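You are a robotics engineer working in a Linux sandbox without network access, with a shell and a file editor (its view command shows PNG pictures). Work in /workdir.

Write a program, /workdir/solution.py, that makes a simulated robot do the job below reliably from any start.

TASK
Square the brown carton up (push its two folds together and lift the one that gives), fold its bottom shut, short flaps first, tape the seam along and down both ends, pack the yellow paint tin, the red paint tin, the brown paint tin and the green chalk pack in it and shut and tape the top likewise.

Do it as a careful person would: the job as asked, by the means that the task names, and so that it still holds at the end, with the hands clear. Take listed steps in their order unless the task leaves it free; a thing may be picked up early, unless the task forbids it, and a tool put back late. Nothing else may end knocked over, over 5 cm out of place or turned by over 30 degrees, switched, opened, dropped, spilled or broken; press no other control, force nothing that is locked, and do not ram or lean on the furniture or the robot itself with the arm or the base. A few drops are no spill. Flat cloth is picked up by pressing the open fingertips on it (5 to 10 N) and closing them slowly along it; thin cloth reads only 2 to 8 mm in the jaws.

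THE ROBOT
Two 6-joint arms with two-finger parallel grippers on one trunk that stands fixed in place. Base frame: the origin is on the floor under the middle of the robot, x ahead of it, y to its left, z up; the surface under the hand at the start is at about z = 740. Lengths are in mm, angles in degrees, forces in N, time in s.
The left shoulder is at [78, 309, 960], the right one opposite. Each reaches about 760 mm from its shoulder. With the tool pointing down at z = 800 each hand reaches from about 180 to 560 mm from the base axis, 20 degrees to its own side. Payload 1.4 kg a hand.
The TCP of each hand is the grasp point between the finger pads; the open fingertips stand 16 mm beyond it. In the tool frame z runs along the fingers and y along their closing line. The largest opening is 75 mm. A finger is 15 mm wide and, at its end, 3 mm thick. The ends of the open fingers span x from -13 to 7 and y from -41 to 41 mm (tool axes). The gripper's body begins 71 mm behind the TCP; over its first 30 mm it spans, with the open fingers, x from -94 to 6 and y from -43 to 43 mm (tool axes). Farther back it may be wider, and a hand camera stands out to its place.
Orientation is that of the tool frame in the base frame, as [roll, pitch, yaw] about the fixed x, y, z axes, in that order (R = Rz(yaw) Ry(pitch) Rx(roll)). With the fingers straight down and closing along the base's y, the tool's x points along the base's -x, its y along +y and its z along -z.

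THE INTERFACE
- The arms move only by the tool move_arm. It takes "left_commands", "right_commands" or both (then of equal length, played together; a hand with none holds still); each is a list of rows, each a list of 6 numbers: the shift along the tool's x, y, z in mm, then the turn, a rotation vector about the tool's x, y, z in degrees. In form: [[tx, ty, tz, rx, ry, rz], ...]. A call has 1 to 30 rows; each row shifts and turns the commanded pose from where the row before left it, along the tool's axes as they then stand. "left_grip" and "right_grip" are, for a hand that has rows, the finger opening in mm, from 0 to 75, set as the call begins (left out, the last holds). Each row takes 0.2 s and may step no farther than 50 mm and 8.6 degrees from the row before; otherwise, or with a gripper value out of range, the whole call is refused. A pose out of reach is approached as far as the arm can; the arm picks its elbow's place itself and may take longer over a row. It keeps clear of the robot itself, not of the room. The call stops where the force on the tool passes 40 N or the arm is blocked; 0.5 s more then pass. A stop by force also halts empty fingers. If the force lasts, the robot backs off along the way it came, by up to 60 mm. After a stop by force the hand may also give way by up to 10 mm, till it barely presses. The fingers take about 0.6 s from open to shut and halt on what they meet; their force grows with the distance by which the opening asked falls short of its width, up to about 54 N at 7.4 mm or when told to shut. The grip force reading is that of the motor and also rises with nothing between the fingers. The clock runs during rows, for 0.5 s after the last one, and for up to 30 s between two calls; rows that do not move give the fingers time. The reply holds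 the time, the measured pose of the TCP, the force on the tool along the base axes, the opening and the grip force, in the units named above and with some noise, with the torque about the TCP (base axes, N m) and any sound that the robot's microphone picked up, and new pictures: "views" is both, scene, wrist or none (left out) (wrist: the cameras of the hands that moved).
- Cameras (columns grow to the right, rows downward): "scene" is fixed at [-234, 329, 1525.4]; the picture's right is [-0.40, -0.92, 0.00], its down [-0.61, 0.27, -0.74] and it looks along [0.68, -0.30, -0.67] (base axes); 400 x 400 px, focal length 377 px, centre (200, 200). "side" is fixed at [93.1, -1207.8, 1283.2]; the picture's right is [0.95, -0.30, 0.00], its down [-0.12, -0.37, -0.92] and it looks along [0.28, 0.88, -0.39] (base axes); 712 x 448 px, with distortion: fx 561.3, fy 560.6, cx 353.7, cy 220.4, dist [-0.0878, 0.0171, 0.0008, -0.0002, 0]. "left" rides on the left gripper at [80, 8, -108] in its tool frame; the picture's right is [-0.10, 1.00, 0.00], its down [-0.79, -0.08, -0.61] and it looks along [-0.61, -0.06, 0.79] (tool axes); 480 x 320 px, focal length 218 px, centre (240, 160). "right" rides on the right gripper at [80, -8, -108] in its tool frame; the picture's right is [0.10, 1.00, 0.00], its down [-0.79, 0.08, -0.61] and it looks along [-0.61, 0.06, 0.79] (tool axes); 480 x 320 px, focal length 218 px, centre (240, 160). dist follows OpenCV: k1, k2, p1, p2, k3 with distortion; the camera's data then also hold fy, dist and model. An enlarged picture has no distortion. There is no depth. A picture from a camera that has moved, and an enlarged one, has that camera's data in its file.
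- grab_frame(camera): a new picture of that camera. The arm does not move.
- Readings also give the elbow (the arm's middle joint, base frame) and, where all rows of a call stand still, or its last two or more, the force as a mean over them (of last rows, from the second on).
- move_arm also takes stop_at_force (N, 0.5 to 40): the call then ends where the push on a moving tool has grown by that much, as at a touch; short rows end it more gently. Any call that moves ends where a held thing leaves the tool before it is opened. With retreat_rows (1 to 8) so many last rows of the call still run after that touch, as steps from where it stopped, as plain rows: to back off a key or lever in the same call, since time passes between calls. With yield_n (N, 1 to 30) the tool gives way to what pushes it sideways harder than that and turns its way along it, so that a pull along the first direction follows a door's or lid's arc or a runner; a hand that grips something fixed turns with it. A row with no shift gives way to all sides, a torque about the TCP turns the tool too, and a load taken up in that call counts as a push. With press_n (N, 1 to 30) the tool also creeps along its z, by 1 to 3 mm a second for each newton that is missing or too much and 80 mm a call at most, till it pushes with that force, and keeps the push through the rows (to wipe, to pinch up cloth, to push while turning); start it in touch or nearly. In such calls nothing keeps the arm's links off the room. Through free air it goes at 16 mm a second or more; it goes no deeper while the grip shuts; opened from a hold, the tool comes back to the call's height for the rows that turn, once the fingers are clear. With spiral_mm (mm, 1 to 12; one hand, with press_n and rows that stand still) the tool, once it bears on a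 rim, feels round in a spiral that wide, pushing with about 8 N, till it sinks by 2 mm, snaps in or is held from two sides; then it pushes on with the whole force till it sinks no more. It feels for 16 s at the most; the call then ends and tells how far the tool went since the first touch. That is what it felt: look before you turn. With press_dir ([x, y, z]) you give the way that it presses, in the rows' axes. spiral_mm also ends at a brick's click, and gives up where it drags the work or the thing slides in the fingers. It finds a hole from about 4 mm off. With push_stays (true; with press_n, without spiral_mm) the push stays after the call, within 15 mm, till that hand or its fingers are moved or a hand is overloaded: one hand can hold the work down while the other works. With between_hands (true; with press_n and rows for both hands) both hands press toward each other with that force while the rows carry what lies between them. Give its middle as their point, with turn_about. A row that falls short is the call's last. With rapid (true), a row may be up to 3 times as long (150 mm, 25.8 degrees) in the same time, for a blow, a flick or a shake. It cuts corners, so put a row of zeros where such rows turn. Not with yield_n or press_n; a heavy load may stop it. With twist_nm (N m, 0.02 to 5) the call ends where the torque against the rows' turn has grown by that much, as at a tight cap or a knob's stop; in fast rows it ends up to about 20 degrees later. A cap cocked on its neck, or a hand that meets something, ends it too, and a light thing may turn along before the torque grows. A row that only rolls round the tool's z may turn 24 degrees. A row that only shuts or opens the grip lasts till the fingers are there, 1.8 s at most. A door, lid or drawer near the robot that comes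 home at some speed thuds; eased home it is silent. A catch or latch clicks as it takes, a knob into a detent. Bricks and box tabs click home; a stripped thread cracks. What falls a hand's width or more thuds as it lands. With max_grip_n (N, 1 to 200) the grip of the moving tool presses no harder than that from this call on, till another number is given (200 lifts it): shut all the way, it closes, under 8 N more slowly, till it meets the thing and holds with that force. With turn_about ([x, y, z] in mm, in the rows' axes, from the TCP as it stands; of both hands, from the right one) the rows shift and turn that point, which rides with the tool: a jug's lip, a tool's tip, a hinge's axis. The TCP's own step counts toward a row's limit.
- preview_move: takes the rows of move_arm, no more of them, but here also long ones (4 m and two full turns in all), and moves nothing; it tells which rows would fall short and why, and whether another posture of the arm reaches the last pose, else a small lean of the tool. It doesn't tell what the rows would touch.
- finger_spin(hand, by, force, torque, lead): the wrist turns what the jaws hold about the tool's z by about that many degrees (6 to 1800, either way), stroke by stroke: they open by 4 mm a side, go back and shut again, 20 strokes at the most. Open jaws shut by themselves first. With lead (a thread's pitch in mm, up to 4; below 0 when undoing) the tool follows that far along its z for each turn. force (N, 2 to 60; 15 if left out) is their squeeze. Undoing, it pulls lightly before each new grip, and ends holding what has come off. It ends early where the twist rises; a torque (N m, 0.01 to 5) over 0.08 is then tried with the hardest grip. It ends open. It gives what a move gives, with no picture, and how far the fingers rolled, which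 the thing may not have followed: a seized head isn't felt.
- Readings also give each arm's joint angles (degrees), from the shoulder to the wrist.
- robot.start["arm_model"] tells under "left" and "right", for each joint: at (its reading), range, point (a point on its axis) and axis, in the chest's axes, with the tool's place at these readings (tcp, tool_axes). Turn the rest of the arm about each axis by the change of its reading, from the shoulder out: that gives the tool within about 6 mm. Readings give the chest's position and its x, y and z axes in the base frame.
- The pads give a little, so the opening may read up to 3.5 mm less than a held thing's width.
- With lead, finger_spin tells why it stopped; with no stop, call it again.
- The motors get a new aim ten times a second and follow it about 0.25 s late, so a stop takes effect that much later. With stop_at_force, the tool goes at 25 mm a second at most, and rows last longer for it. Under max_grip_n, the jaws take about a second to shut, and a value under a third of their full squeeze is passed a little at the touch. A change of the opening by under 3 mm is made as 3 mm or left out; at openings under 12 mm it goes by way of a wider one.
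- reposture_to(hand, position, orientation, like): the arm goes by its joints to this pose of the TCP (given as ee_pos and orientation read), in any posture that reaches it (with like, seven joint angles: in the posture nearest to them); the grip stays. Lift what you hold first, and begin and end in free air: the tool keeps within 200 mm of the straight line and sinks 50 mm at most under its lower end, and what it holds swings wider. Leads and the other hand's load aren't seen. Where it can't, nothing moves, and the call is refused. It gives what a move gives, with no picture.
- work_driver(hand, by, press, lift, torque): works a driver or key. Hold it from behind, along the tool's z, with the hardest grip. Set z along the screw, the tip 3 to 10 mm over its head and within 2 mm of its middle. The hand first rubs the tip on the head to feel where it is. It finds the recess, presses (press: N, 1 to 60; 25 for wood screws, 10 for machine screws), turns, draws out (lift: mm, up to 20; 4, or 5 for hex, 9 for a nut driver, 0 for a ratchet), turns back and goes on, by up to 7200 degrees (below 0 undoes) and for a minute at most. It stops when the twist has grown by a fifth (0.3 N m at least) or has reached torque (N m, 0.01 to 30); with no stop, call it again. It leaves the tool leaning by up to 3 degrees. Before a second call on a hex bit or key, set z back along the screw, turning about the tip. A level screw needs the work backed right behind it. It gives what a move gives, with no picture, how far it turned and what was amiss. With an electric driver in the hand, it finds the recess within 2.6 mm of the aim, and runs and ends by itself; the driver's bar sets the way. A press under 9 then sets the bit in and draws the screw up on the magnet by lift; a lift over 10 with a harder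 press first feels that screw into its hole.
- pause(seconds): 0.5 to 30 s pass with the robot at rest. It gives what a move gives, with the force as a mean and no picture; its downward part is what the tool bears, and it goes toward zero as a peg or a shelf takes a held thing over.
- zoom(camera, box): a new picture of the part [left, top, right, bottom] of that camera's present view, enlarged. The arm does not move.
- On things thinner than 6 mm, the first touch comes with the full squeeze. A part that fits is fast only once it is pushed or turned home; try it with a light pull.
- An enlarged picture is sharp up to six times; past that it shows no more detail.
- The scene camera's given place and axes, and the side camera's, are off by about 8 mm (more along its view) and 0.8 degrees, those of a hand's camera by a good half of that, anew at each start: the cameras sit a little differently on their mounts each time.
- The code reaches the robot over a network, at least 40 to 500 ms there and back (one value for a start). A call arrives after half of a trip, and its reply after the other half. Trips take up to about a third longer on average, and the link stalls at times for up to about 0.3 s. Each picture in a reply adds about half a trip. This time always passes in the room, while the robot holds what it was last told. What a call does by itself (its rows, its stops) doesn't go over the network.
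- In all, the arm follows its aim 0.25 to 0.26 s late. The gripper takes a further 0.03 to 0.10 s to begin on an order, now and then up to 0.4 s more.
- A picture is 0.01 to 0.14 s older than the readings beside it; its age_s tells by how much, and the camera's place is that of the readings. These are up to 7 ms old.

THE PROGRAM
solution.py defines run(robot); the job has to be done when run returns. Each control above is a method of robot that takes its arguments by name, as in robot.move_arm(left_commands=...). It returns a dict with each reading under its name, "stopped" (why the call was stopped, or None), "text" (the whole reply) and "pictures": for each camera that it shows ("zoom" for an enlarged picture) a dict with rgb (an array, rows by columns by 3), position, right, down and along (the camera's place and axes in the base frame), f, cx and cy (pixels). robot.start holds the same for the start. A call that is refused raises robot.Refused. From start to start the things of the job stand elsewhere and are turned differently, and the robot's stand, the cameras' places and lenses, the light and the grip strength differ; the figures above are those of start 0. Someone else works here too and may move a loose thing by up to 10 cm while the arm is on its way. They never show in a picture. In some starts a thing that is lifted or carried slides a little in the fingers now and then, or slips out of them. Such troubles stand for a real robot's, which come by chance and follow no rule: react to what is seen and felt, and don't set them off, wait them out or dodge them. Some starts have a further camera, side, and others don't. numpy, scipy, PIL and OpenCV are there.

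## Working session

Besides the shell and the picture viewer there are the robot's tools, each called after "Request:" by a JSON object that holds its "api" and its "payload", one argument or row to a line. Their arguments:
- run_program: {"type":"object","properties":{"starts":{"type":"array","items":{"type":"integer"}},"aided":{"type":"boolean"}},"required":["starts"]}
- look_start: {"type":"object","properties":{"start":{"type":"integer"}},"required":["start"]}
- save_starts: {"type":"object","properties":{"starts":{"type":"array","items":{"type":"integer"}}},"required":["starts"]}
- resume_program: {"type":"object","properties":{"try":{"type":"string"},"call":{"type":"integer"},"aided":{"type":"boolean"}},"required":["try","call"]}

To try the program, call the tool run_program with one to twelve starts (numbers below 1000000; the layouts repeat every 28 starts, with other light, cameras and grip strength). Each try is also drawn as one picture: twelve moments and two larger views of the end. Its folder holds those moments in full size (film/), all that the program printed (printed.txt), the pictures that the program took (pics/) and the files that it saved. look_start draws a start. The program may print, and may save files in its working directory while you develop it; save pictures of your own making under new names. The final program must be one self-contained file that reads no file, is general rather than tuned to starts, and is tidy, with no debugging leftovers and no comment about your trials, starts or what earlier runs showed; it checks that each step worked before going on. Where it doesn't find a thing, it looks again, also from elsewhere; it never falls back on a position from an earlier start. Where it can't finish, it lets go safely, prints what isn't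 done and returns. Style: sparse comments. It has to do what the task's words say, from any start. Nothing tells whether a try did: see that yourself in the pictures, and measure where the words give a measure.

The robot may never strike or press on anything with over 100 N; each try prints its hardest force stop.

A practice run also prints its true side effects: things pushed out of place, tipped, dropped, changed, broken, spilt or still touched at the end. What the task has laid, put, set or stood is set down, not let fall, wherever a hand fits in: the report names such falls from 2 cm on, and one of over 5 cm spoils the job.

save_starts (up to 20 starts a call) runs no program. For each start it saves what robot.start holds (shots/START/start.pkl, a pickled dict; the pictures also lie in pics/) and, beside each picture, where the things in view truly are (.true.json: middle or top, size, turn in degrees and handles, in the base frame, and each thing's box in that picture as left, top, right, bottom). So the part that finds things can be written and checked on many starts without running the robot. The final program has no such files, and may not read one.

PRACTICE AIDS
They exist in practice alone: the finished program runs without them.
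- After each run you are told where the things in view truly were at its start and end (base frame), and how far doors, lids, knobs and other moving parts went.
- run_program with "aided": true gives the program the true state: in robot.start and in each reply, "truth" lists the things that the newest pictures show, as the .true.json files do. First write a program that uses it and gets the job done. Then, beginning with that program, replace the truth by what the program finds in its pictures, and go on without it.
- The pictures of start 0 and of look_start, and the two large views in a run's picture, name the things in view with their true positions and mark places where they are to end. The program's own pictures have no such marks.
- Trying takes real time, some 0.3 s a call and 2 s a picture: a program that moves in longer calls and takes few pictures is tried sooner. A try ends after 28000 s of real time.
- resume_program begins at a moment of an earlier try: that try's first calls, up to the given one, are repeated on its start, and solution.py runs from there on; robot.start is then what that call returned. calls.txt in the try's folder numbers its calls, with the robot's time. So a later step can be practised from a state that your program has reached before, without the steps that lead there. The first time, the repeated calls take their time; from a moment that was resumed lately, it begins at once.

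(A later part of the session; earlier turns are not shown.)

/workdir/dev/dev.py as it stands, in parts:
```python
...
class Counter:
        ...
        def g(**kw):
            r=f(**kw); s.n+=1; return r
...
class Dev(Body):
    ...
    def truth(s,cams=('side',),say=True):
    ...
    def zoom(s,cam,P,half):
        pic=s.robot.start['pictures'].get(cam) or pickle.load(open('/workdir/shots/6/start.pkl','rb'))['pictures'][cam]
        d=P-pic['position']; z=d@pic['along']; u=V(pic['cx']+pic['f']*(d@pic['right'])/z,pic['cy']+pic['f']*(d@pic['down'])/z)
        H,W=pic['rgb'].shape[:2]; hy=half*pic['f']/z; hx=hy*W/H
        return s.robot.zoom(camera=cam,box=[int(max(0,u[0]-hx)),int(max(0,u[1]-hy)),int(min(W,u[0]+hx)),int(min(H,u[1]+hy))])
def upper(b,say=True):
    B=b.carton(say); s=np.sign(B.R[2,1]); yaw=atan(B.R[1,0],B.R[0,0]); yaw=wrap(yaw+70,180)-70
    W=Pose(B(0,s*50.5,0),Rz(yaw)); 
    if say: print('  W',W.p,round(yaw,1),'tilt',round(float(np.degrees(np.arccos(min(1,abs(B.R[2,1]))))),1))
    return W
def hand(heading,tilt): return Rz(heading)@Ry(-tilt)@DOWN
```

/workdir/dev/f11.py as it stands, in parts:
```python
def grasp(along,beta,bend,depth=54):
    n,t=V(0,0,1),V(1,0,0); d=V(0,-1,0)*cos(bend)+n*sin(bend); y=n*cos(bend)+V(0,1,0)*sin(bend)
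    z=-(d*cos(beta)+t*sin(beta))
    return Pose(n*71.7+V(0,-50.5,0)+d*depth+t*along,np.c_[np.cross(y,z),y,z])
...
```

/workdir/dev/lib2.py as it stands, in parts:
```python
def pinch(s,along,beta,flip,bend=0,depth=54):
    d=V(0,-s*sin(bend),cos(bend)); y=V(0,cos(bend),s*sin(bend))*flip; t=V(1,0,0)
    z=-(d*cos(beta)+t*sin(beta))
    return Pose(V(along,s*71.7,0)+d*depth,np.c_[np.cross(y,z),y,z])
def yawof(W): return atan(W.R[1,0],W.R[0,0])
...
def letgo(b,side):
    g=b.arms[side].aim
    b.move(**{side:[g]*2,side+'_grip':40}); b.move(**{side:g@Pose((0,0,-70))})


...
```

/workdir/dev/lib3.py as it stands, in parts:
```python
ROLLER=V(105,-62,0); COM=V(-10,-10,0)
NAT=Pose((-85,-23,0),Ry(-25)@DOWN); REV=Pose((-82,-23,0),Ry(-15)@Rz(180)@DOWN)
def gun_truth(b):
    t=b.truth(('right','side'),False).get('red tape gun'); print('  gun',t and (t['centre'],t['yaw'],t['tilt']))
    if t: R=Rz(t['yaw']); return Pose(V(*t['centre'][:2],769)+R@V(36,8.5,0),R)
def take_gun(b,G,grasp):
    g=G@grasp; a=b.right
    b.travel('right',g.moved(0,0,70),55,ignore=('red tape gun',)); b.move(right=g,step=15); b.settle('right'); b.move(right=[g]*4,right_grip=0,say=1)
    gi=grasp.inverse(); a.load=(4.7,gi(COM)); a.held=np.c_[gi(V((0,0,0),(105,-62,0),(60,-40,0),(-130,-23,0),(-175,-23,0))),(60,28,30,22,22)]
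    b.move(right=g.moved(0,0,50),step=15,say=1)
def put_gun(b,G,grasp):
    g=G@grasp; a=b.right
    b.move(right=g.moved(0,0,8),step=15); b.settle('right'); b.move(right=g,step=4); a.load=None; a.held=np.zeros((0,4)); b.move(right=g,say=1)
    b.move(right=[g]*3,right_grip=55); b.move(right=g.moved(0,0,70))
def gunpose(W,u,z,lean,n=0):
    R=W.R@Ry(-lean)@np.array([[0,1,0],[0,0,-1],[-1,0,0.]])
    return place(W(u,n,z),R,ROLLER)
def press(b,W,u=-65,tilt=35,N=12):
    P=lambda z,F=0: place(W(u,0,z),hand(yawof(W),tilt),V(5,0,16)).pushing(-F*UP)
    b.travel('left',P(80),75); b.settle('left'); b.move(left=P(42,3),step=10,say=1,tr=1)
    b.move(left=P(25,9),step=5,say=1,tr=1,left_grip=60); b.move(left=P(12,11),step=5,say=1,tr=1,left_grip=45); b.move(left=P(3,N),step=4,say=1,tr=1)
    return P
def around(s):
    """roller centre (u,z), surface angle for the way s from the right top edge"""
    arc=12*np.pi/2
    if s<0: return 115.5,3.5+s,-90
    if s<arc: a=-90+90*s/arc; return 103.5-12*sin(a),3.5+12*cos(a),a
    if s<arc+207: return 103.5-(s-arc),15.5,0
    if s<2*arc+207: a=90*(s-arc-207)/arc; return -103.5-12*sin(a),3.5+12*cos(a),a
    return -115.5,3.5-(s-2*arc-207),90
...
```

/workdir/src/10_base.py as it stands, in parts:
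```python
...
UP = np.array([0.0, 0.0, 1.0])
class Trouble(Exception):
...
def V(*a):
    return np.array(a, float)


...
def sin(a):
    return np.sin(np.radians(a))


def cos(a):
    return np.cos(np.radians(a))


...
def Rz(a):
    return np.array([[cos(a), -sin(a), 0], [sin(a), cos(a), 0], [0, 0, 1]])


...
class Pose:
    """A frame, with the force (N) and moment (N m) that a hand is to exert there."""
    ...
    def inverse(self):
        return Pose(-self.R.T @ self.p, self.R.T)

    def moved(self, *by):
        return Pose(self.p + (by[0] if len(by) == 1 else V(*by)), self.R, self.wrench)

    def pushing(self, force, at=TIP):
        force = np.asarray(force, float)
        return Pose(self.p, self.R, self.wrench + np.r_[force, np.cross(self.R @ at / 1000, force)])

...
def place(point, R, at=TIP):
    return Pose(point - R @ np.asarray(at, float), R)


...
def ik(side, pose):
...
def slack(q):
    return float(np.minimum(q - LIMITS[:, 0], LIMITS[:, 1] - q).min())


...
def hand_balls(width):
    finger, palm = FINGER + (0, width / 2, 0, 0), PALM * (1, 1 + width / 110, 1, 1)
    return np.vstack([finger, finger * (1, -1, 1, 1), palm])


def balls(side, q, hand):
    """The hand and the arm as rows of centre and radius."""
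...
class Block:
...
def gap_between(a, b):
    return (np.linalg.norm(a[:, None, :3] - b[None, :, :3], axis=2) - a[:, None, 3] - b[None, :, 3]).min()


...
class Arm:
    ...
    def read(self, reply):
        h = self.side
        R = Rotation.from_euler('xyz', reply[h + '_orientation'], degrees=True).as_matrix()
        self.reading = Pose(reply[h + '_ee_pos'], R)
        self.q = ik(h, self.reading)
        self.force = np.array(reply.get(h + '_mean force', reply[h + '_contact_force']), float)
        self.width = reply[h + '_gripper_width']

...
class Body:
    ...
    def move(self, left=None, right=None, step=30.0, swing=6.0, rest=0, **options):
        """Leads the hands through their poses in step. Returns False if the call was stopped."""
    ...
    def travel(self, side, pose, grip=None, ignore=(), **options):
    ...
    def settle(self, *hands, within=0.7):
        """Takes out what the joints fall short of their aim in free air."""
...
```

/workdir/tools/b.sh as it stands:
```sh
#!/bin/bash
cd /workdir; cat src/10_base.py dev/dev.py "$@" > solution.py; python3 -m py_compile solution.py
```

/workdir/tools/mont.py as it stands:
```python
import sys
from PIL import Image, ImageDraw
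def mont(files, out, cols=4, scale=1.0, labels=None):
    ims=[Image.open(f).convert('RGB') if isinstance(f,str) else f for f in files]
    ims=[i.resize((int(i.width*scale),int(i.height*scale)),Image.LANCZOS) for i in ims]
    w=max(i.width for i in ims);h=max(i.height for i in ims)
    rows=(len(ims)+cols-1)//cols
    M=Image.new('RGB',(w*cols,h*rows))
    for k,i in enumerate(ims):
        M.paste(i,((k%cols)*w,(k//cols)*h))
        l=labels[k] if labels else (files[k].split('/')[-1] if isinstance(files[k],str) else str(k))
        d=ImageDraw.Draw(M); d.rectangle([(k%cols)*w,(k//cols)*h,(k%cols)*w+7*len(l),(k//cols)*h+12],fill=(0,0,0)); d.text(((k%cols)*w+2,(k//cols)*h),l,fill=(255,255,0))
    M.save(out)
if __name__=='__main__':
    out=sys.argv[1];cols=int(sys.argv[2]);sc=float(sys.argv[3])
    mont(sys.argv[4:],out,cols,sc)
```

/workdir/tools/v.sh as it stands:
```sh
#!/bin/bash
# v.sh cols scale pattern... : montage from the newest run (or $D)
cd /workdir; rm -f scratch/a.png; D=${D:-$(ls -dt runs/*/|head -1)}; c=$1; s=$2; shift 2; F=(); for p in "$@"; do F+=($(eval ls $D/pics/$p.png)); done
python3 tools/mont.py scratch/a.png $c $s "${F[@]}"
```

```bash
cd /workdir; rm $(ls $(ls -dt runs/*/|head -1)pics/*zoom.png|head -1); tools/v.sh 3 0.65 '*zoom'
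```

```text
(no output)
```

View /workdir/scratch/a.png

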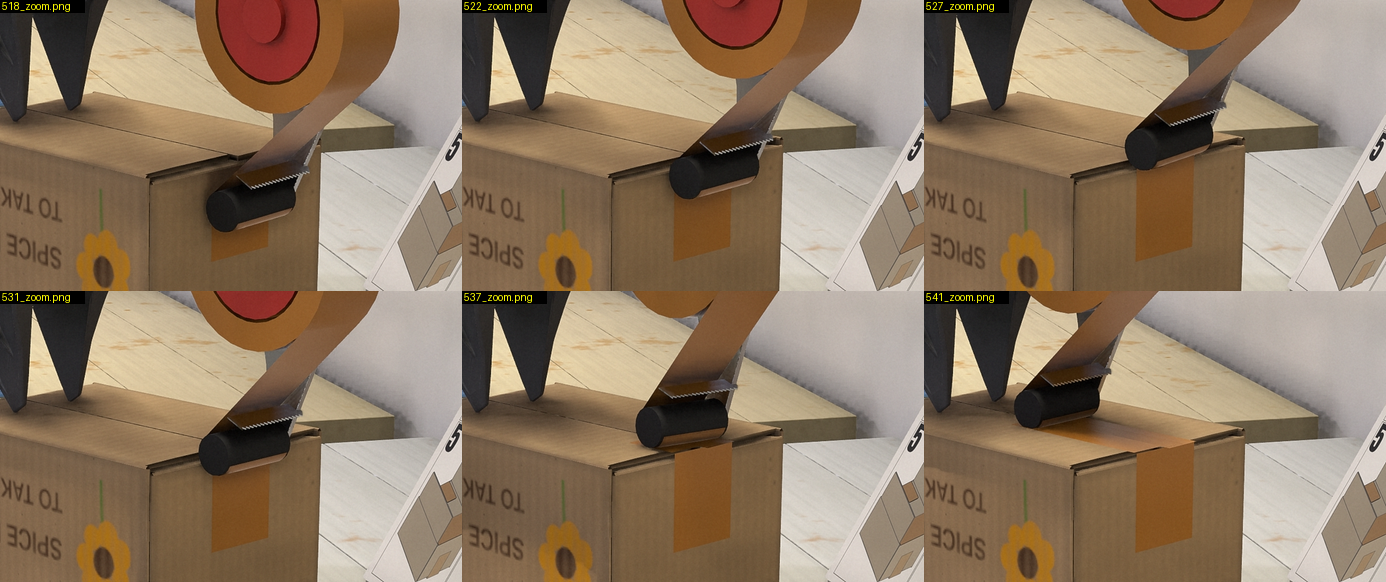

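```bash
cd /workdir; cat > scratch/k6.py <<'E'
exec(open('/workdir/src/10_base.py').read()); exec(open('/workdir/dev/dev.py').read()); exec(open('/workdir/dev/lib2.py').read()); exec(open('/workdir/dev/lib3.py').read())
import itertools,sys
GUN=np.array([[28*cos(a),28*sin(a),0,32] for a in range(0,360,60)]+[[g,-23,0,20] for g in (-70,-100,-130,-160,-178)]+[[105,-62,0,26],[70,-45,0,26]],float)
def rballs(P,grasp):
    gi=grasp.inverse(); q=ik('right',P); return q,balls('right',q,np.vstack([hand_balls(22),np.c_[gi(GUN[:,:3]),GUN[:,3]]]))
PATH=[(115.5,-50,15),(110,10,15),(50,15.5,20),(0,15.5,25),(-85,15.5,50),(-110,10,57),(-115.5,-50,57),(-115.5,-55,30),(-150,-40,30)]
def tape(W,grasp):
    Q=[rballs(gunpose(W,*p)@grasp,grasp) for p in PATH]
    return min(slack(q) for q,_ in Q),[x for _,x in Q]
def hold(W,B,cands):
    best=(-99,)
    for u,n,hd,tilt in cands:
        P=place(W(u,n,3.5),hand(yawof(W)+hd,tilt),V(5,0,16)); q=ik('left',P); s=slack(q)
        if s<best[0]: continue
        L=balls('left',q,hand_balls(45 if n==0 else 0)); g=min(gap_between(L,x) for x in B)
        best=max(best,(round(min(s,g/2)),round(s),round(g),u,n,hd,tilt))
    return best
if __name__=='__main__':
  for z in (911.5,844.5):
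    for (x,y) in ((420,-50),(420,-130),(480,-50),(480,-130),(480,-200)):
      for yaw in (-60,-45,-30,-15):
        W=Pose((x,y,z),Rz(yaw)); s,B=tape(W,REV)
        h1=hold(W,B[:4],[(-70,0,0,t) for t in (25,35,45)])
        h2=hold(W,B[4:],itertools.product((-20,20,60),(50,),(-150,-120,-90,-60,-30),(15,30,45)))
        pr=[round(min(slack(ik('left',W@pinch(s,-86,-82,1,a)@Pose((0,0,-d)))) for a,d in ((0,0),(0,35),(42,35),(78,0)))) for s in (1,-1)]
        print(z,x,y,yaw,'tape %.0f'%s,h1[:3],h2,pr)
E
python3 scratch/k6.py
```

```text
911.5 420 -50 -60 tape 25 (-1, 60, -2) (-19, 41, -37, -20, 50, -30, 45) [-7, 2]
911.5 420 -50 -45 tape 35 (-6, 57, -11) (-2, 57, -5, -20, 50, -30, 45) [-6, -6]
911.5 420 -50 -30 tape 30 (-8, 59, -16) (24, 37, 49, 20, 50, -60, 45) [1, -7]
911.5 420 -50 -15 tape 11 (-10, 60, -19) (39, 39, 77, 60, 50, -60, 45) [11, -3]
911.5 420 -130 -60 tape 27 (-4, 65, -7) (-20, 26, -39, -20, 50, -30, 45) [3, 7]
911.5 420 -130 -45 tape 33 (-6, 66, -12) (5, 12, 10, -20, 50, -60, 45) [5, 3]
911.5 420 -130 -30 tape 14 (-8, 61, -15) (23, 23, 53, 60, 50, -30, 45) [13, 4]
911.5 420 -130 -15 tape 2 (-9, 49, -18) (27, 34, 53, 60, 50, -30, 45) [20, 9]
911.5 480 -50 -60 tape 32 (1, 65, 3) (-28, 14, -56, -20, 50, -30, 45) [1, 11]
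911.5 480 -50 -45 tape 44 (-5, 68, -10) (-10, 38, -20, -20, 50, -30, 45) [1, 3]
911.5 480 -50 -30 tape 31 (-8, 69, -15) (11, 38, 23, 20, 50, -30, 45) [5, 0]
911.5 480 -50 -15 tape 13 (-9, 62, -19) (27, 33, 53, 60, 50, -30, 45) [14, 3]
911.5 480 -130 -60 tape 35 (-2, 51, -4) (-33, -26, -67, -20, 50, -30, 45) [9, 16]
911.5 480 -130 -45 tape 35 (-6, 54, -11) (-5, 22, -10, -20, 50, -30, 45) [10, 10]
911.5 480 -130 -30 tape 15 (-8, 51, -16) (11, 18, 23, 20, 50, -30, 45) [16, 9]
911.5 480 -130 -15 tape 3 (-10, 40, -19) (14, 14, 49, 20, 50, -60, 45) [26, 13]
911.5 480 -200 -60 tape 39 (-4, 34, -8) (-81, -81, -26, -20, 50, -30, 45) [17, 22]
911.5 480 -200 -45 tape 21 (-6, 35, -12) (-13, -13, 5, -20, 50, -30, 45) [20, 18]
911.5 480 -200 -30 tape 5 (-7, 28, -15) (2, 15, 5, -20, 50, -30, 45) [27, 18]
911.5 480 -200 -15 tape 2 (-9, 8, -18) (10, 12, 19, -20, 50, -60, 45) [25, 23]
844.5 420 -50 -60 tape 25 (-1, 51, -2) (-3, 50, -5, -20, 50, -30, 45) [-25, -13]
844.5 420 -50 -45 tape 35 (-6, 48, -11) (10, 40, 19, -20, 50, -60, 45) [-24, -23]
844.5 420 -50 -30 tape 22 (-8, 51, -16) (29, 29, 61, 60, 50, -60, 45) [-15, -26]
844.5 420 -50 -15 tape 3 (-10, 59, -19) (39, 49, 77, 60, 50, -60, 45) [-1, -19]
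844.5 420 -130 -60 tape 27 (-4, 65, -7) (-8, 36, -16, -20, 50, -30, 45) [-12, -5]
844.5 420 -130 -45 tape 22 (-6, 64, -12) (10, 26, 19, -20, 50, -60, 45) [-8, -11]
844.5 420 -130 -30 tape 6 (-8, 69, -15) (27, 33, 53, 60, 50, -30, 45) [1, -10]
844.5 420 -130 -15 tape -12 (-9, 57, -18) (32, 32, 77, 60, 50, -60, 45) [14, -3]
844.5 480 -50 -60 tape 32 (1, 65, 3) (-18, 27, -36, -20, 50, -30, 45) [-13, -1]
844.5 480 -50 -45 tape 34 (-5, 60, -10) (-1, 48, -2, -20, 50, -30, 45) [-14, -11]
844.5 480 -50 -30 tape 21 (-8, 61, -15) (21, 21, 42, 20, 50, -60, 45) [-8, -15]
844.5 480 -50 -15 tape 6 (-9, 64, -19) (27, 42, 53, 60, 50, -30, 45) [3, -12]
844.5 480 -130 -60 tape 35 (-2, 59, -4) (-24, 7, -47, -20, 50, -30, 45) [-3, 5]
844.5 480 -130 -45 tape 25 (-6, 62, -11) (2, 33, 5, -20, 50, -30, 45) [-1, -2]
844.5 480 -130 -30 tape 9 (-8, 59, -16) (11, 29, 23, 20, 50, -30, 45) [6, -3]
844.5 480 -130 -15 tape -9 (-10, 49, -19) (24, 26, 49, 20, 50, -60, 45) [17, 2]
844.5 480 -200 -60 tape 30 (-4, 43, -8) (-51, -51, -54, -20, 50, -30, 45) [7, 12]
844.5 480 -200 -45 tape 15 (-6, 44, -12) (2, 10, 5, -20, 50, -30, 45) [10, 7]
844.5 480 -200 -30 tape -6 (-7, 38, -15) (2, 27, 5, -20, 50, -30, 45) [18, 8]
844.5 480 -200 -15 tape -12 (-9, 21, -18) (11, 15, 23, 20, 50, -30, 45) [25, 14]
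```

```bash
cd /workdir; python3 - <<'E'
s=open('dev/lib3.py').read()
s=s[:s.index('def around')]
s+='''
GUN=np.array([[28*cos(a),28*sin(a),0,32] for a in range(0,360,60)]+[[g,-23,0,20] for g in (-70,-100,-130,-160,-178)]+[[105,-62,0,26],[70,-45,0,26]],float)
class Roller:
    def __init__(s,b,W):
        s.b,s.W=b,W; s.shift,s.bias=b.keep.get('roller',(np.zeros(3),np.zeros(3)))
    def pose(s,p,a,lean,F):
        nrm=V(-sin(a),0,cos(a)); p=V(p[0],0,p[1])+s.shift+s.bias-nrm*F*1.0
        return (gunpose(s.W,p[0],p[2],lean,p[1])@REV).pushing(-F*(s.W.R@nrm),REV.inverse()(ROLLER))
    def at(s): return (s.W.inverse()@s.b.right.pose@REV.inverse())(ROLLER)
    def step(s,p,a,lean,F,learn=True,left=None):
        b=s.b; b.keep['roller']=(s.shift,s.bias); nrm=V(-sin(a),0,cos(a))
        b.move(right=s.pose(p,a,lean,F),left=left,step=6,swing=3)
        e=s.at()+nrm*F*1.0-V(p[0],0,p[1])-s.shift
        print('    %d'%b.robot.n,V(*p),'l %.0f F %.1f e'%(lean,F),e,'shift',s.shift,'bias',s.bias,s.W.R.T@b.right.force)
        if learn:
            s.shift=s.shift+nrm*(e@nrm); s.bias=s.bias-0.6*e; s.bias=s.bias-nrm*(s.bias@nrm)
        b.keep['roller']=(s.shift,s.bias)
    def corner(s,k,angles,lean,F=1.5):
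        P=[s.pose((k*97-17.5*sin(a),-3.5+17.5*cos(a)),a,lean,F) for a in angles]
        s.b.move(right=P,step=4,swing=3); print('    corner',s.at()-s.shift)
def carry(b,W,W2,s=1,a=0,along=-30,beta=-45,lift=15):
    G=pinch(s,along,beta,1,a); g=W@G
    b.travel('left',g@Pose((0,0,-65)),50); b.move(left=g,step=15); b.move(left=[g]*3,left_grip=0,say=1)
    b.move(left=[g.moved(0,0,lift),(W2@G).moved(0,0,lift),W2@G],step=15,swing=4); letgo(b,'left')
'''
s=s.replace("a.held=np.c_[gi(V((0,0,0),(105,-62,0),(60,-40,0),(-130,-23,0),(-175,-23,0))),(60,28,30,22,22)]","a.held=np.c_[gi(GUN[:,:3]),GUN[:,3]]")
open('dev/lib3.py','w').write(s)
E
cat > dev/g5.py <<'E'
def run(robot):
    b=Dev(robot,('049_start6',394))
    W=upper(b); b.blocks['box']=Block(W.moved(0,0,-58),104,76,114)
    carry(b,W,Pose((435,-70,b.top),Rz(-33)),1,40,-45,-45,3); W=upper(b); b.blocks['box']=Block(W.moved(0,0,-58),104,76,114)
    G0=Pose((488,-441,769),Rz(10)); G1=place(V(400,-470,769),Rz(65),NAT.p)
    take_gun(b,G0,NAT); b.move(right=(G1@NAT).moved(0,0,50)); put_gun(b,G1,NAT)
    take_gun(b,G1,REV)
    b.travel('right',gunpose(W,145,-45,15)@REV); b.settle('right')
    P=press(b,W,-72); W=upper(b); Z=lambda: b.zoom('side',W(0,0,0),150)
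    r=Roller(b,W)
    b.move(right=r.pose((119,-55),-90,15,0),step=5); b.settle('right')
    for z in (-55,-55,-45,-35,-25,-16,-10): r.step((115.5,z),-90,15,6)
    r.step((115.5,-10),-90,15,1.5,False); r.corner(1,range(-90,1,15),15); r.step((93,15.5),0,15,1.5,False); Z()
    for u in (92,85,70,55,40,25): r.step((u,15.5),0,15,6)
    Z(); b.truth()
    b.move(left=[P(4,0),P(30),P(30)@Pose((0,0,-120))],tr=1); Z()
    b.blocks['box']=Block(W.moved(0,0,-85),104,76,88)
    H=lambda z,F=0: place(W(30,50,z),hand(yawof(W)-60,40),V(5,0,16)).pushing(-F*UP)
    b.travel('left',Pose((330,330,1000),hand(-30,30)),0)
    for u in (10,-5,-20,-35,-50,-65,-78): r.step((u,15.5),0,np.interp(u,(-78,25),(52,15)),6)
    b.travel('left',H(40)); b.move(left=[H(5),H(0,15)],step=8,say=1,tr=1); Z()
E
tools/b.sh dev/lib2.py dev/lib3.py dev/g5.py
```

```text
(no output)
```

Request:
{"api": "resume_program", "payload": {
  "try": "049_start6",
  "call": 394,
  "aided": true
}}

```text
start 6: the program ran to its end; ended at 430 s after 99 calls; force stops 0; side effects: carton back is still touched; picture: runs/057_start6/film.png
truly, at the start (base frame, mm): brown carton middle [420.0, -60.0, 742.0], turned -90.0 degrees; yellow paint tin middle [457.0, 199.0, 759.0], turned 2.0 degrees; brown carton inside top [375.0, -60.0, 813.0], turned -90.0 degrees; red paint tin middle [604.0, 130.0, 759.0], turned -175.0 degrees; brown paint tin middle [474.0, 302.0, 759.0], turned -159.0 degrees; green chalk pack middle [342.0, 296.0, 753.0], turned -70.0 degrees; brown carton left bottom flap middle [338.0, -30.0, 748.0], turned to 0.0 degrees (shut 90.0, open 0.0); brown carton front bottom flap middle [334.0, -60.0, 742.0], turned to 0.0 degrees (shut 90.0, open 0.0); brown carton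 left wall middle [420.0, -30.0, 748.0], turned to 2.0 degrees (shut 90.0, open 0.0); brown carton back bottom flap middle [334.0, -200.0, 751.0], turned to 0.0 degrees (shut 90.0, open 0.0); brown carton right bottom flap middle [338.0, -230.0, 744.0], turned to -0.0 degrees (shut 90.0, open 0.0); brown carton back wall middle [420.0, -200.0, 751.0], turned to 178.0 degrees (shut 90.0, open 0.0); brown carton left top flap middle [502.0, -30.0, 748.0], turned to 0.0 degrees (shut 90.0, open 0.0); brown carton front top flap middle [506.0, -60.0, 742.0], turned to 0.0 degrees (shut 90.0, open 0.0); brown carton right wall middle [420.0, -230.0, 744.0], turned to 2.0 degrees (shut 90.0, open 0.0); brown carton back top flap middle [506.0, -200.0, 751.0], turned to 0.0 degrees (shut 90.0, open 0.0)
truly, at the end (base frame, mm): brown carton middle [611.0, -177.0, 844.0], turned -92.0 degrees; yellow paint tin middle [425.0, 261.0, 759.0], turned 15.0 degrees; brown paint tin middle [474.0, 302.0, 759.0], turned -159.0 degrees; green chalk pack middle [342.0, 296.0, 753.0], turned -70.0 degrees; brown carton back bottom flap middle [543.0, -58.0, 843.0], turned to 51.4 degrees (shut 90.0, open 0.0); brown carton left bottom flap middle [566.0, -100.0, 777.0], turned to 88.4 degrees (shut 90.0, open 0.0); brown carton back wall middle [617.0, -34.0, 843.0], turned to 88.1 degrees (shut 90.0, open 0.0); brown carton left wall middle [614.0, -102.0, 742.0], turned to 91.9 degrees (shut 90.0, open 0.0); brown carton front bottom flap middle [540.0, -146.0, 845.0], turned to 52.5 degrees (shut 90.0, open 0.0); brown carton right bottom flap middle [571.0, -107.0, 910.0], turned to 96.4 degrees (shut 90.0, open 0.0); brown carton left top flap middle [696.0, -106.0, 743.0],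 turned to 1.3 degrees (shut 90.0, open 0.0); brown carton right wall middle [614.0, -109.0, 945.0], turned to 91.9 degrees (shut 90.0, open 0.0); brown carton front top flap middle [697.0, -180.0, 844.0], turned to 0.7 degrees (shut 90.0, open 0.0); brown carton right top flap middle [696.0, -112.0, 945.0], turned to -0.2 degrees (shut 90.0, open 0.0); carton leaflet middle [829.0, -178.0, 873.0], turned -97.0 degrees
truly, parts that move: brown carton left bottom flap turns from 90 (shut) to 0 (open) degrees: 0 at the start, 0 to 90.1 on the way, 88.4 at the end; brown carton front bottom flap turns from 90 (shut) to 0 (open) degrees: 0 at the start, 0 to 90.4 on the way, 52.5 at the end; brown carton left wall turns from 90 (shut) to 0 (open) degrees: 2 at the start, 2 to 92.6 on the way, 91.9 at the end; brown carton back bottom flap turns from 90 (shut) to 0 (open) degrees: 0 at the start, 0 to 88.5 on the way, 51.4 at the end; brown carton right bottom flap turns from 90 (shut) to 0 (open) degrees: -0 at the start, -0 to 98.2 on the way, 96.4 at the end; brown carton back wall turns from 90 (shut) to 0 (open) degrees: 178 at the start, 87.4 to 178 on the way, 88.1 at the end; brown carton left top flap turns from 90 (shut) to 0 (open) degrees: 0 at the start, 0 to 2.6 on the way, 1.3 at the end; brown carton front top flap turns from 90 (shut) to 0 (open) degrees: 0 at the start, -1.4 to 2.2 on the way, 0.7 at the end
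 -5.2 14.5] [-4.9 -3.2 -5.1]
    466 [115.5 -10. ] l 15 F 6.0 e [ 7.3 -0.   0.4] shift [-140.5    0.    -0. ] bias [-0.  -5.3 14.2] [-2.7 -1.4 -2.9]
    467 [115.5 -10. ] l 15 F 1.5 e [67.8 10.6 17. ] shift [-133.2    0.    -0. ] bias [-0.  -5.3 14. ] [-3.9 -1.6 -4.2]
    corner [180.5   8.6  26.9]
    469 [93.  15.5] l 15 F 1.5 e [84.5  9.4 14.9] shift [-133.2    0.    -0. ] bias [-0.  -5.3 14. ] [3.3 2.  1.8]
    471 [92.  15.5] l 15 F 6.0 e [ 63.7 -12.3 -13.6] shift [-133.2    0.    -0. ] bias [-0.  -5.3 14. ] [-2.7 -1.6 -1.2]
    472 [85.  15.5] l 15 F 6.0 e [ 45.9 -11.4 -23.6] shift [-133.2    0.   -13.6] bias [-38.2   2.1   0. ] [9.  0.9 4.6]
    473 [70.  15.5] l 15 F 6.0 e [ 60.8 -11.5  -0.1] shift [-133.2    0.   -37.2] bias [-65.8   8.9   0. ] [8.8 0.6 4.4]
    474 [55.  15.5] l 15 F 6.0 e [ 75.9 -11.4  -0. ] shift [-133.2    0.   -37.3] bias [-102.2   15.8    0. ] [ 8.6 -0.2  4.1]
    475 [40.  15.5] l 15 F 6.0 e [ 90.8 -11.3  -0. ] shift [-133.2    0.   -37.3] bias [-147.8   22.6    0. ] [ 7.8 -1.8  3.6]
    476 [25.  15.5] l 15 F 6.0 e [105.8 -11.3   0. ] shift [-133.2    0.   -37.3] bias [-202.3   29.4    0. ] [ 7.2 -0.2  3.1]
  T 478 brown[398, -158, 861]y-25t90 fb=90 kb=88 lb=90 rb=98 th=88
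  T 480 brown[398, -158, 861]y-25t90 fb=90 kb=88 lb=90 rb=98 th=88
    483 [10.  15.5] l 20 F 6.0 e [20.6 -4.3 -4.6] shift [-133.2    0.   -37.3] bias [-265.8   36.2    0. ] [2.2 1.6 1.1]
    484 [-5.  15.5] l 26 F 6.0 e [ 5.1 -1.9 -5.8] shift [-133.2    0.   -41.9] bias [-278.2   38.8    0. ] [2.3 2.5 1.9]
    485 [-20.   15.5] l 31 F 6.0 e [-0.6  0.6 -3.2] shift [-133.2    0.   -47.7] bias [-281.2   39.9    0. ] [ 2.3 -0.9 -1.1]
    486 [-35.   15.5] l 37 F 6.0 e [-3.5  2.6 -1.2] shift [-133.2    0.   -50.9] bias [-280.9   39.6    0. ] [ 1.6 -0.1  1.5]
    487 [-50.   15.5] l 42 F 6.0 e [-4.6  2.8 -2.2] shift [-133.2    0.   -52.1] bias [-278.8   38.     0. ] [1.9 0.1 1.2]
    488 [-65.   15.5] l 47 F 6.0 e [-5.2  4.3 -2.4] shift [-133.2    0.   -54.3] bias [-276.    36.3    0. ] [1.2 0.7 3.9]
    489 [-78.   15.5] l 52 F 6.0 e [-3.4  1.9 -3.9] shift [-133.2    0.   -56.7] bias [-272.8   33.8    0. ] [ 1.3 -0.1  2.1]
  LIMIT 490 left [ -0.  35.  54.  37.  67.  60. -41.]
STOP stopped in row 8 (left hand): the arm was blocked (forearm on something outside); the commanded pose is now the measured one
  491 l p [496.7  33.1 759.2] err [0. 0. 0.] rot [0. 0. 0.] F [ 8.8 -3.7  3.2] w 0.0
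  T 492 brown[611, -177, 844]y-92t88 fb=52 kb=51 kt=4 lb=88 rb=96 th=92
```

```bash
cd /workdir; tools/v.sh 2 0.8 '*zoom'
```

```text
(no output)
```

View /workdir/scratch/a.png

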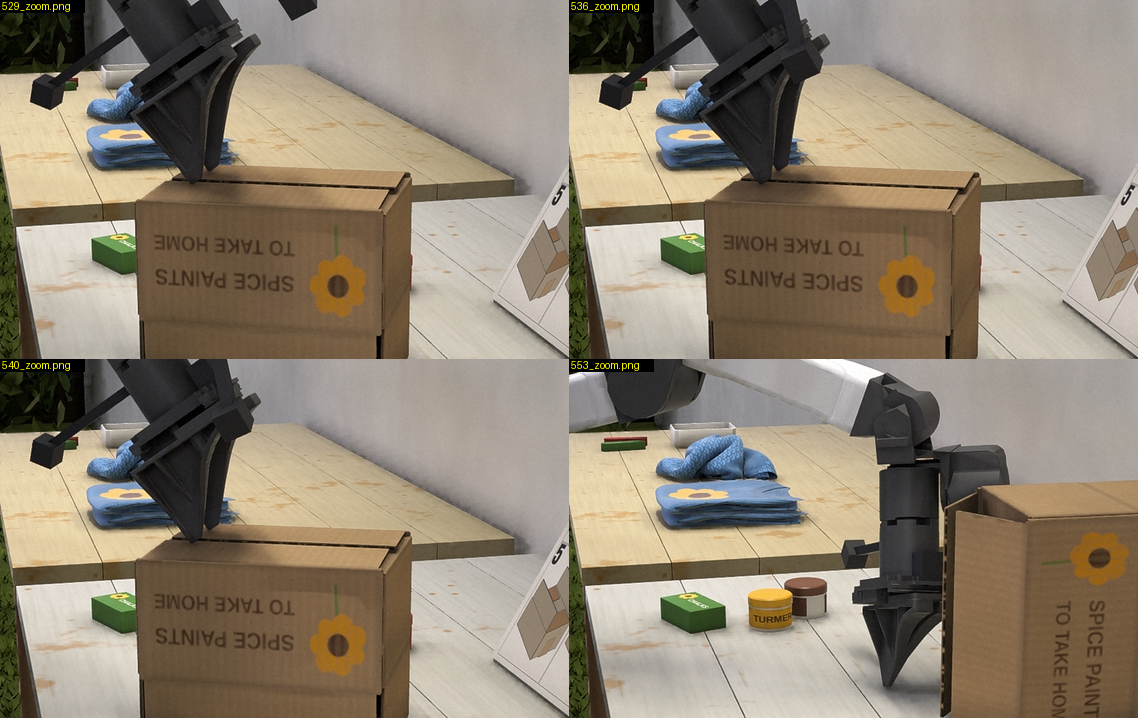

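```bash
cd /workdir; head -32 runs/057_start6/printed.txt | cut -c1-170
```

```text
  T 396 brown[395, -126, 861]y-60t90 fb=40 kb=40 lb=88 rb=98 th=88
  W [459.5 -92.5 911.5] -60.3 tilt 0.0
  399 l p [472.3 -34.8 960.9] err [2.9 0.3 8. ] rot [-0.9 -0.9  0.4] F [-3.5  2.9  0.6] w 2.5
  T 404 brown[397, -149, 861]y-29t90 fb=39 kb=40 lb=88 rb=98 th=88
  W [433.5 -87.  911.5] -28.7 tilt 0.0
  412 r p [ 407.6 -479.6  769.1] err [-0.7 -1.2  0.1] rot [ 0.1  0.1 -0.2] F [ 2.9 -0.8 -0.1] w 21.8
STOP stopped in row 4 (right hand): the held thing left the tool; the commanded pose is now the measured one
  413 r p [ 426.6 -487.4  835.3] err [0. 0. 0.] rot [0. 0. 0.] F [ 0.6  1.  -2.6] w 0.0
  419 r p [ 393.2 -473.8  761.1] err [-6.8 -3.8 -7.9] rot [-1.1  1.9 -0.2] F [ 2.  -0.6  3. ] w 0.0
  429 r p [ 406.9 -464.9  763.9] err [ 5.6  2.3 -5.1] rot [-1.2 -0.8  0.4] F [-1.4 -1.1 10.6] w 0.0
  430 r p [ 403.9 -455.3  812.3] err [ 2.6 12.  -6.7] rot [1.9 0.4 0.3] F [-0.1 -0.2 -2.7] w 0.0
  444 l p [364.8 -47.6 966.7] err [-1.1  2.4 -2.8] rot [0.6 0.6 0.2] F [ 4.3 -6.6  4.1] w 75.1
  T 445 brown[399, -157, 861]y-26t90 fb=48 kb=42 lb=88 rb=98 th=88
  446 l p [363.8 -42.7 947. ] err [-2.1  7.3 -5.5] rot [1.7 0.5 0.4] F [ 0.8 -2.4 10.1] w 59.9
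  T 447 brown[398, -158, 861]y-26t90 fb=73 kb=60 lb=89 rb=98 th=88
  448 l p [363.6 -42.4 933. ] err [-2.3  7.5 -6.5] rot [1.7 0.7 0.3] F [ 0.4 -0.8 12.8] w 44.6
  T 449 brown[398, -158, 861]y-25t90 fb=87 kb=82 lb=90 rb=98 th=88
  450 l p [363.5 -42.5 928.4] err [-2.4  7.5 -2.1] rot [1.6 0.7 0.3] F [-0.3  0.3 16.8] w 44.5
  T 451 brown[398, -158, 861]y-25t90 fb=90 kb=88 lb=90 rb=98 th=88
  T 453 brown[398, -158, 861]y-25t90 fb=90 kb=88 lb=90 rb=98 th=88
  W [431.  -94.5 911.5] -25.3 tilt 0.0
    460 [115.5 -55. ] l 15 F 6.0 e [-87.3   1.6 -16.4] shift [0. 0. 0.] bias [0. 0. 0.] [5.  2.4 0.7]
    461 [115.5 -55. ] l 15 F 6.0 e [-68.1   0.7   1.1] shift [-87.3   0.   -0. ] bias [ 0.  -0.9  9.8] [5.4 1.5 1.1]
    462 [115.5 -45. ] l 15 F 6.0 e [-0.1  0.6 -8.9] shift [-155.4    0.    -0. ] bias [ 0.  -1.4  9.2] [4.  1.2 2.1]
    463 [115.5 -35. ] l 15 F 6.0 e [ 3.8  4.9 -1.2] shift [-155.5    0.    -0. ] bias [-0.  -1.7 14.5] [-0.6 -0.5 -3.6]
    464 [115.5 -25. ] l 15 F 6.0 e [5.7 1.  1.2] shift [-151.7    0.    -0. ] bias [-0.  -4.7 15.3] [-0.7  1.  -3.7]
    465 [115.5 -16. ] l 15 F 6.0 e [5.5 0.1 0.5] shift [-146.    0.   -0.] bias [-0.  -5.2 14.5] [-4.9 -3.2 -5.1]
    466 [115.5 -10. ] l 15 F 6.0 e [ 7.3 -0.   0.4] shift [-140.5    0.    -0. ] bias [-0.  -5.3 14.2] [-2.7 -1.4 -2.9]
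    467 [115.5 -10. ] l 15 F 1.5 e [67.8 10.6 17. ] shift [-133.2    0.    -0. ] bias [-0.  -5.3 14. ] [-3.9 -1.6 -4.2]
    corner [180.5   8.6  26.9]
    469 [93.  15.5] l 15 F 1.5 e [84.5  9.4 14.9] shift [-133.2    0.    -0. ] bias [-0.  -5.3 14. ] [3.3 2.  1.8]
    471 [92.  15.5] l 15 F 6.0 e [ 63.7 -12.3 -13.6] shift [-133.2    0.    -0. ] bias [-0.  -5.3 14. ] [-2.7 -1.6 -1.2]
```

View /workdir/runs/057_start6/film.png

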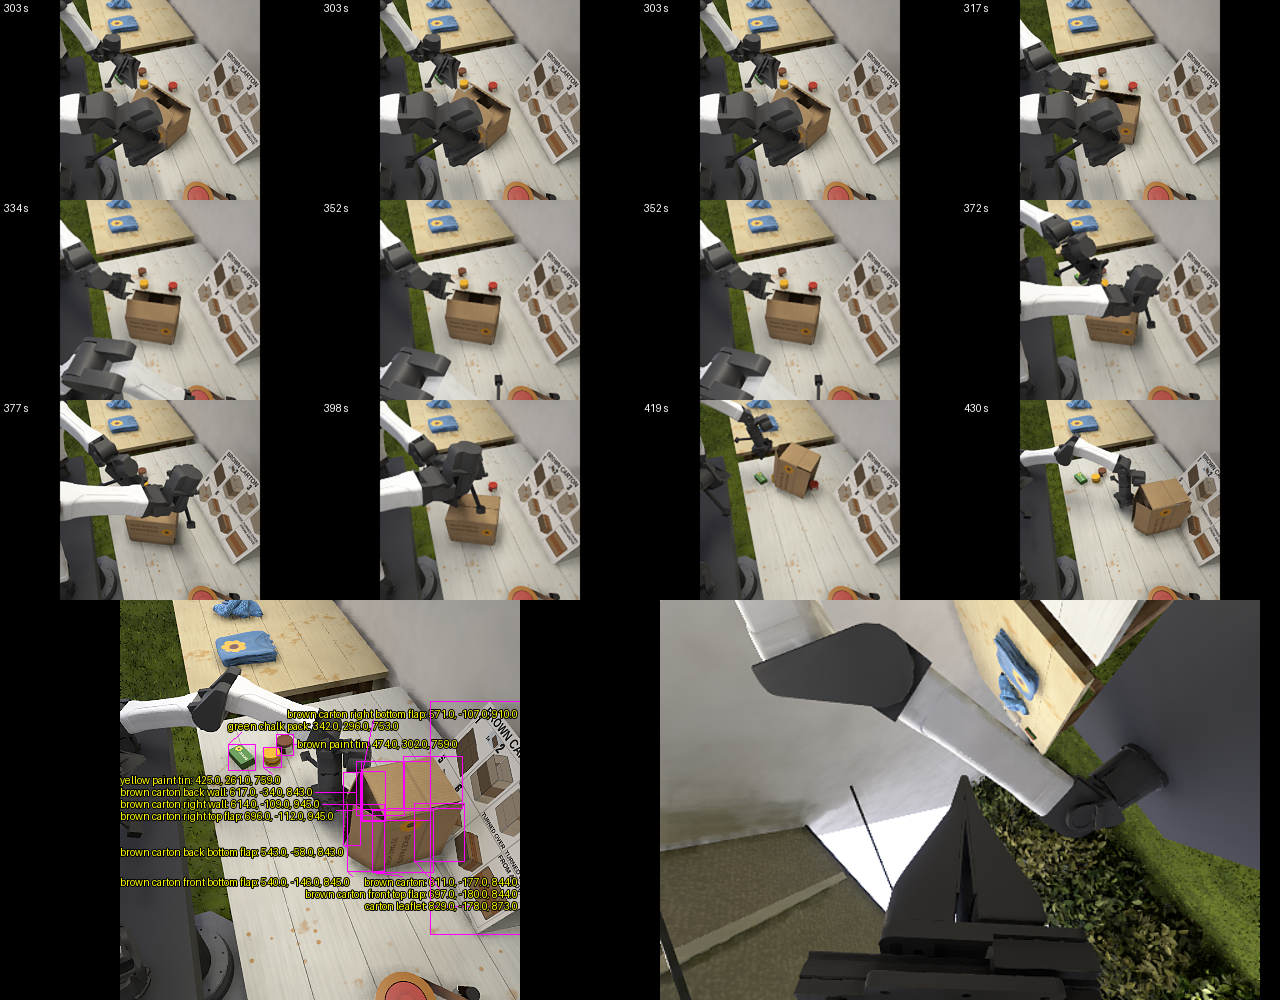

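```bash
cd /workdir; python3 - <<'E'
s=open('dev/lib3.py').read()
s=s.replace("""    b.move(right=g.moved(0,0,50),step=15,say=1)
""","""    if not b.move(right=g.moved(0,0,50),step=15,say=1):
        a.load=None; a.held=np.zeros((0,4)); b.move(right=[g.moved(0,0,70)]*2,right_grip=55); take_gun(b,gun_truth(b),grasp)
""")
s=s.replace("        if learn:\n","        if np.abs(e).max()>25: raise Trouble('roller')\n        if learn:\n")
open('dev/lib3.py','w').write(s)
s=open('dev/g5.py').read()
s=s.replace("('049_start6',394)","('057_start6',404)").replace("    carry(b,W,Pose((435,-70,b.top),Rz(-33)),1,40,-45,-45,3); W=upper(b); b.blocks['box']=Block(W.moved(0,0,-58),104,76,114)\n","")
open('dev/g5.py','w').write(s)
E
tools/b.sh dev/lib2.py dev/lib3.py dev/g5.py
```

```text
(no output)
```

Request:
{"api": "resume_program", "payload": {
  "try": "057_start6",
  "call": 404,
  "aided": true
}}

```text
start 6: the program crashed; ended at 413 s after 84 calls; force stops 0; side effects: tape gun is still touched; carton back bottom is still touched; picture: runs/058_start6/film.png
truly, at the start (base frame, mm): brown carton middle [420.0, -60.0, 742.0], turned -90.0 degrees; yellow paint tin middle [457.0, 199.0, 759.0], turned 2.0 degrees; brown carton inside top [375.0, -60.0, 813.0], turned -90.0 degrees; red paint tin middle [604.0, 130.0, 759.0], turned -175.0 degrees; brown paint tin middle [474.0, 302.0, 759.0], turned -159.0 degrees; green chalk pack middle [342.0, 296.0, 753.0], turned -70.0 degrees; brown carton left bottom flap middle [338.0, -30.0, 748.0], turned to 0.0 degrees (shut 90.0, open 0.0); brown carton front bottom flap middle [334.0, -60.0, 742.0], turned to 0.0 degrees (shut 90.0, open 0.0); brown carton left wall middle [420.0, -30.0, 748.0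], turned to 2.0 degrees (shut 90.0, open 0.0); brown carton back bottom flap middle [334.0, -200.0, 751.0], turned to 0.0 degrees (shut 90.0, open 0.0); brown carton right bottom flap middle [338.0, -230.0, 744.0], turned to -0.0 degrees (shut 90.0, open 0.0); brown carton back wall middle [420.0, -200.0, 751.0], turned to 178.0 degrees (shut 90.0, open 0.0); brown carton left top flap middle [502.0, -30.0, 748.0], turned to 0.0 degrees (shut 90.0, open 0.0); brown carton front top flap middle [506.0, -60.0, 742.0], turned to 0.0 degrees (shut 90.0, open 0.0); brown carton right wall middle [420.0, -230.0, 744.0], turned to 2.0 degrees (shut 90.0, open 0.0); brown carton back top flap middle [506.0, -200.0, 751.0], turned to 0.0 degrees (shut 90.0, open 0.0)
truly, at the end (base frame, mm): brown carton middle [319.0, 228.0, 820.0], turned 154.0 degrees; brown carton inside top [389.0, 242.0, 864.0], turned 154.0 degrees; red paint tin middle [604.0, 130.0, 759.0], turned -175.0 degrees; green chalk pack middle [342.0, 296.0, 753.0], turned -70.0 degrees; brown carton front bottom flap middle [367.0, 260.0, 842.0], turned to 90.3 degrees (shut 90.0, open 0.0); brown carton back bottom flap middle [415.0, 235.0, 890.0], turned to 90.2 degrees (shut 90.0, open 0.0); brown carton right bottom flap middle [351.0, 259.0, 919.0], turned to 96.8 degrees (shut 90.0, open 0.0); red tape gun middle [407.0, -96.0, 1022.0], turned -54.0 degrees; brown carton left bottom flap middle [425.0, 226.0, 813.0], turned to 90.0 degrees (shut 90.0, open 0.0); brown carton right wall middle [312.0, 231.0, 946.0], turned to 88.4 degrees (shut 90.0, open 0.0); brown carton back wall middle [417.0, 178.0, 912.0], turned to 91.6 degrees (shut 90.0, open 0.0); brown carton left wall middle [425.0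, 174.0, 786.0], turned to 88.4 degrees (shut 90.0, open 0.0); brown carton front top flap middle [280.0, 151.0, 819.0], turned to -0.6 degrees (shut 90.0, open 0.0); brown carton right top flap middle [275.0, 157.0, 945.0], turned to -0.0 degrees (shut 90.0, open 0.0); brown carton back top flap middle [378.0, 101.0, 911.0], turned to 1.3 degrees (shut 90.0, open 0.0); brown carton left top flap middle [387.0, 101.0, 786.0], turned to 1.3 degrees (shut 90.0, open 0.0)
truly, parts that move: brown carton left bottom flap turns from 90 (shut) to 0 (open) degrees: 0 at the start, 0 to 90.7 on the way, 90 at the end; brown carton front bottom flap turns from 90 (shut) to 0 (open) degrees: 0 at the start, 0 to 90.4 on the way, 90.3 at the end; brown carton left wall turns from 90 (shut) to 0 (open) degrees: 2 at the start, 2 to 91.7 on the way, 88.4 at the end; brown carton back bottom flap turns from 90 (shut) to 0 (open) degrees: 0 at the start, 0 to 90.3 on the way, 90.2 at the end; brown carton right bottom flap turns from 90 (shut) to 0 (open) degrees: -0 at the start, -0 to 98.2 on the way, 96.8 at the end; brown carton back wall turns from 90 (shut) to 0 (open) degrees: 178 at the start, 88.3 to 178 on the way, 91.6 at the end; brown carton left top flap turns from 90 (shut) to 0 (open) degrees: 0 at the start, 0 to 1.9 on the way, 1.3 at the end; brown carton front top flap turns from 90 (shut) to 0 (open) degrees: 0 at the start, -1.2 to 3.6 on the way, -0.6 at the end
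 6.0 e [-1.6 -1.3 -4.7] shift [-0.2  0.  -0. ] bias [ 0.  -2.7 -3.2] [ 3.1  0.5 -8.1]
   468 heard: rip
    468 [115.5 -35. ] l 15 F 6.0 e [-0.6 -2.6 -2.4] shift [-1.8  0.  -0. ] bias [ 0.  -1.9 -0.4] [ 7.1 -0.6 -7.7]
   469 heard: rip
    469 [115.5 -25. ] l 15 F 6.0 e [-0.6 -0.8 -1.3] shift [-2.4  0.  -0. ] bias [-0.  -0.4  1. ] [ 5.8  0.1 -7.9]
    470 [115.5 -16. ] l 15 F 6.0 e [ 0.1  0.3 -1.9] shift [-3.  0. -0.] bias [-0.   0.1  1.8] [ 7.3 -0.5 -8.2]
   471 heard: rip
    471 [115.5 -10. ] l 15 F 6.0 e [-0.  -0.1 -0.6] shift [-2.9  0.  -0. ] bias [-0.  -0.1  3. ] [ 8.2 -0.2 -7.4]
    472 [115.5 -10. ] l 15 F 1.5 e [2.8 0.5 3.2] shift [-3.  0. -0.] bias [-0.   0.   3.3] [-5.  -2.6 -8.8]
    corner [94.6  0.7 12.8]
    474 [93.  15.5] l 15 F 1.5 e [-3.5  0.9 -1.3] shift [-3.  0. -0.] bias [-0.   0.   3.3] [ 4.   2.8 -2.2]
   476 heard: rip
    476 [92.  15.5] l 15 F 6.0 e [-3.2  0.5  0.3] shift [-3.  0. -0.] bias [-0.   0.   3.3] [6.2 2.4 5.2]
    477 [85.  15.5] l 15 F 6.0 e [ 2.9  0.7 -0.1] shift [-3.   0.   0.3] bias [ 1.9 -0.3  0. ] [4.5 2.8 4.5]
   478 heard: rip
    478 [70.  15.5] l 15 F 6.0 e [5.7 0.2 0.1] shift [-3.   0.   0.3] bias [ 0.2 -0.7  0. ] [ 4.6 -0.8  4. ]
   479 heard: rip
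    479 [55.  15.5] l 15 F 6.0 e [ 3.8 -0.7 -0. ] shift [-3.   0.   0.3] bias [-3.2 -0.8  0. ] [3.2 1.2 4.3]
   480 heard: rip
    480 [40.  15.5] l 15 F 6.0 e [1.6 0.  0.3] shift [-3.   0.   0.3] bias [-5.5 -0.4  0. ] [3.4 2.3 3.5]
   481 heard: rip
    481 [25.  15.5] l 15 F 6.0 e [ 0.6 -0.1  0.3] shift [-3.   0.   0.5] bias [-6.4 -0.4  0. ] [5.5 3.3 4.5]
  T 483 brown[396, -154, 861]y-28t90 fb=90 ft=4 kb=90 lb=91 rb=98 th=88
  T 485 brown[396, -154, 861]y-28t90 fb=90 ft=4 kb=90 lb=91 rb=98 th=88
   487 heard: snap
    488 [10.  15.5] l 20 F 6.0 e [-41.6 -37.7 -48.4] shift [-3.   0.   0.8] bias [-6.8 -0.3  0. ] [ 2.9  3.5 -1.3]
Traceback (most recent call last):
  File "solution.py", line 600, in run
    for u in (10,-5,-20,-35,-50,-65,-78): r.step((u,15.5),0,np.interp(u,(-78,25),(52,15)),6)
                                          ~~~~~~^^^^^^^^^^^^^^^^^^^^^^^^^^^^^^^^^^^^^^^^^^^^
  File "solution.py", line 571, in step
    if np.abs(e).max()>25: raise Trouble('roller')
                           ^^^^^^^^^^^^^^^^^^^^^^^
<run_path>.Trouble: roller
```

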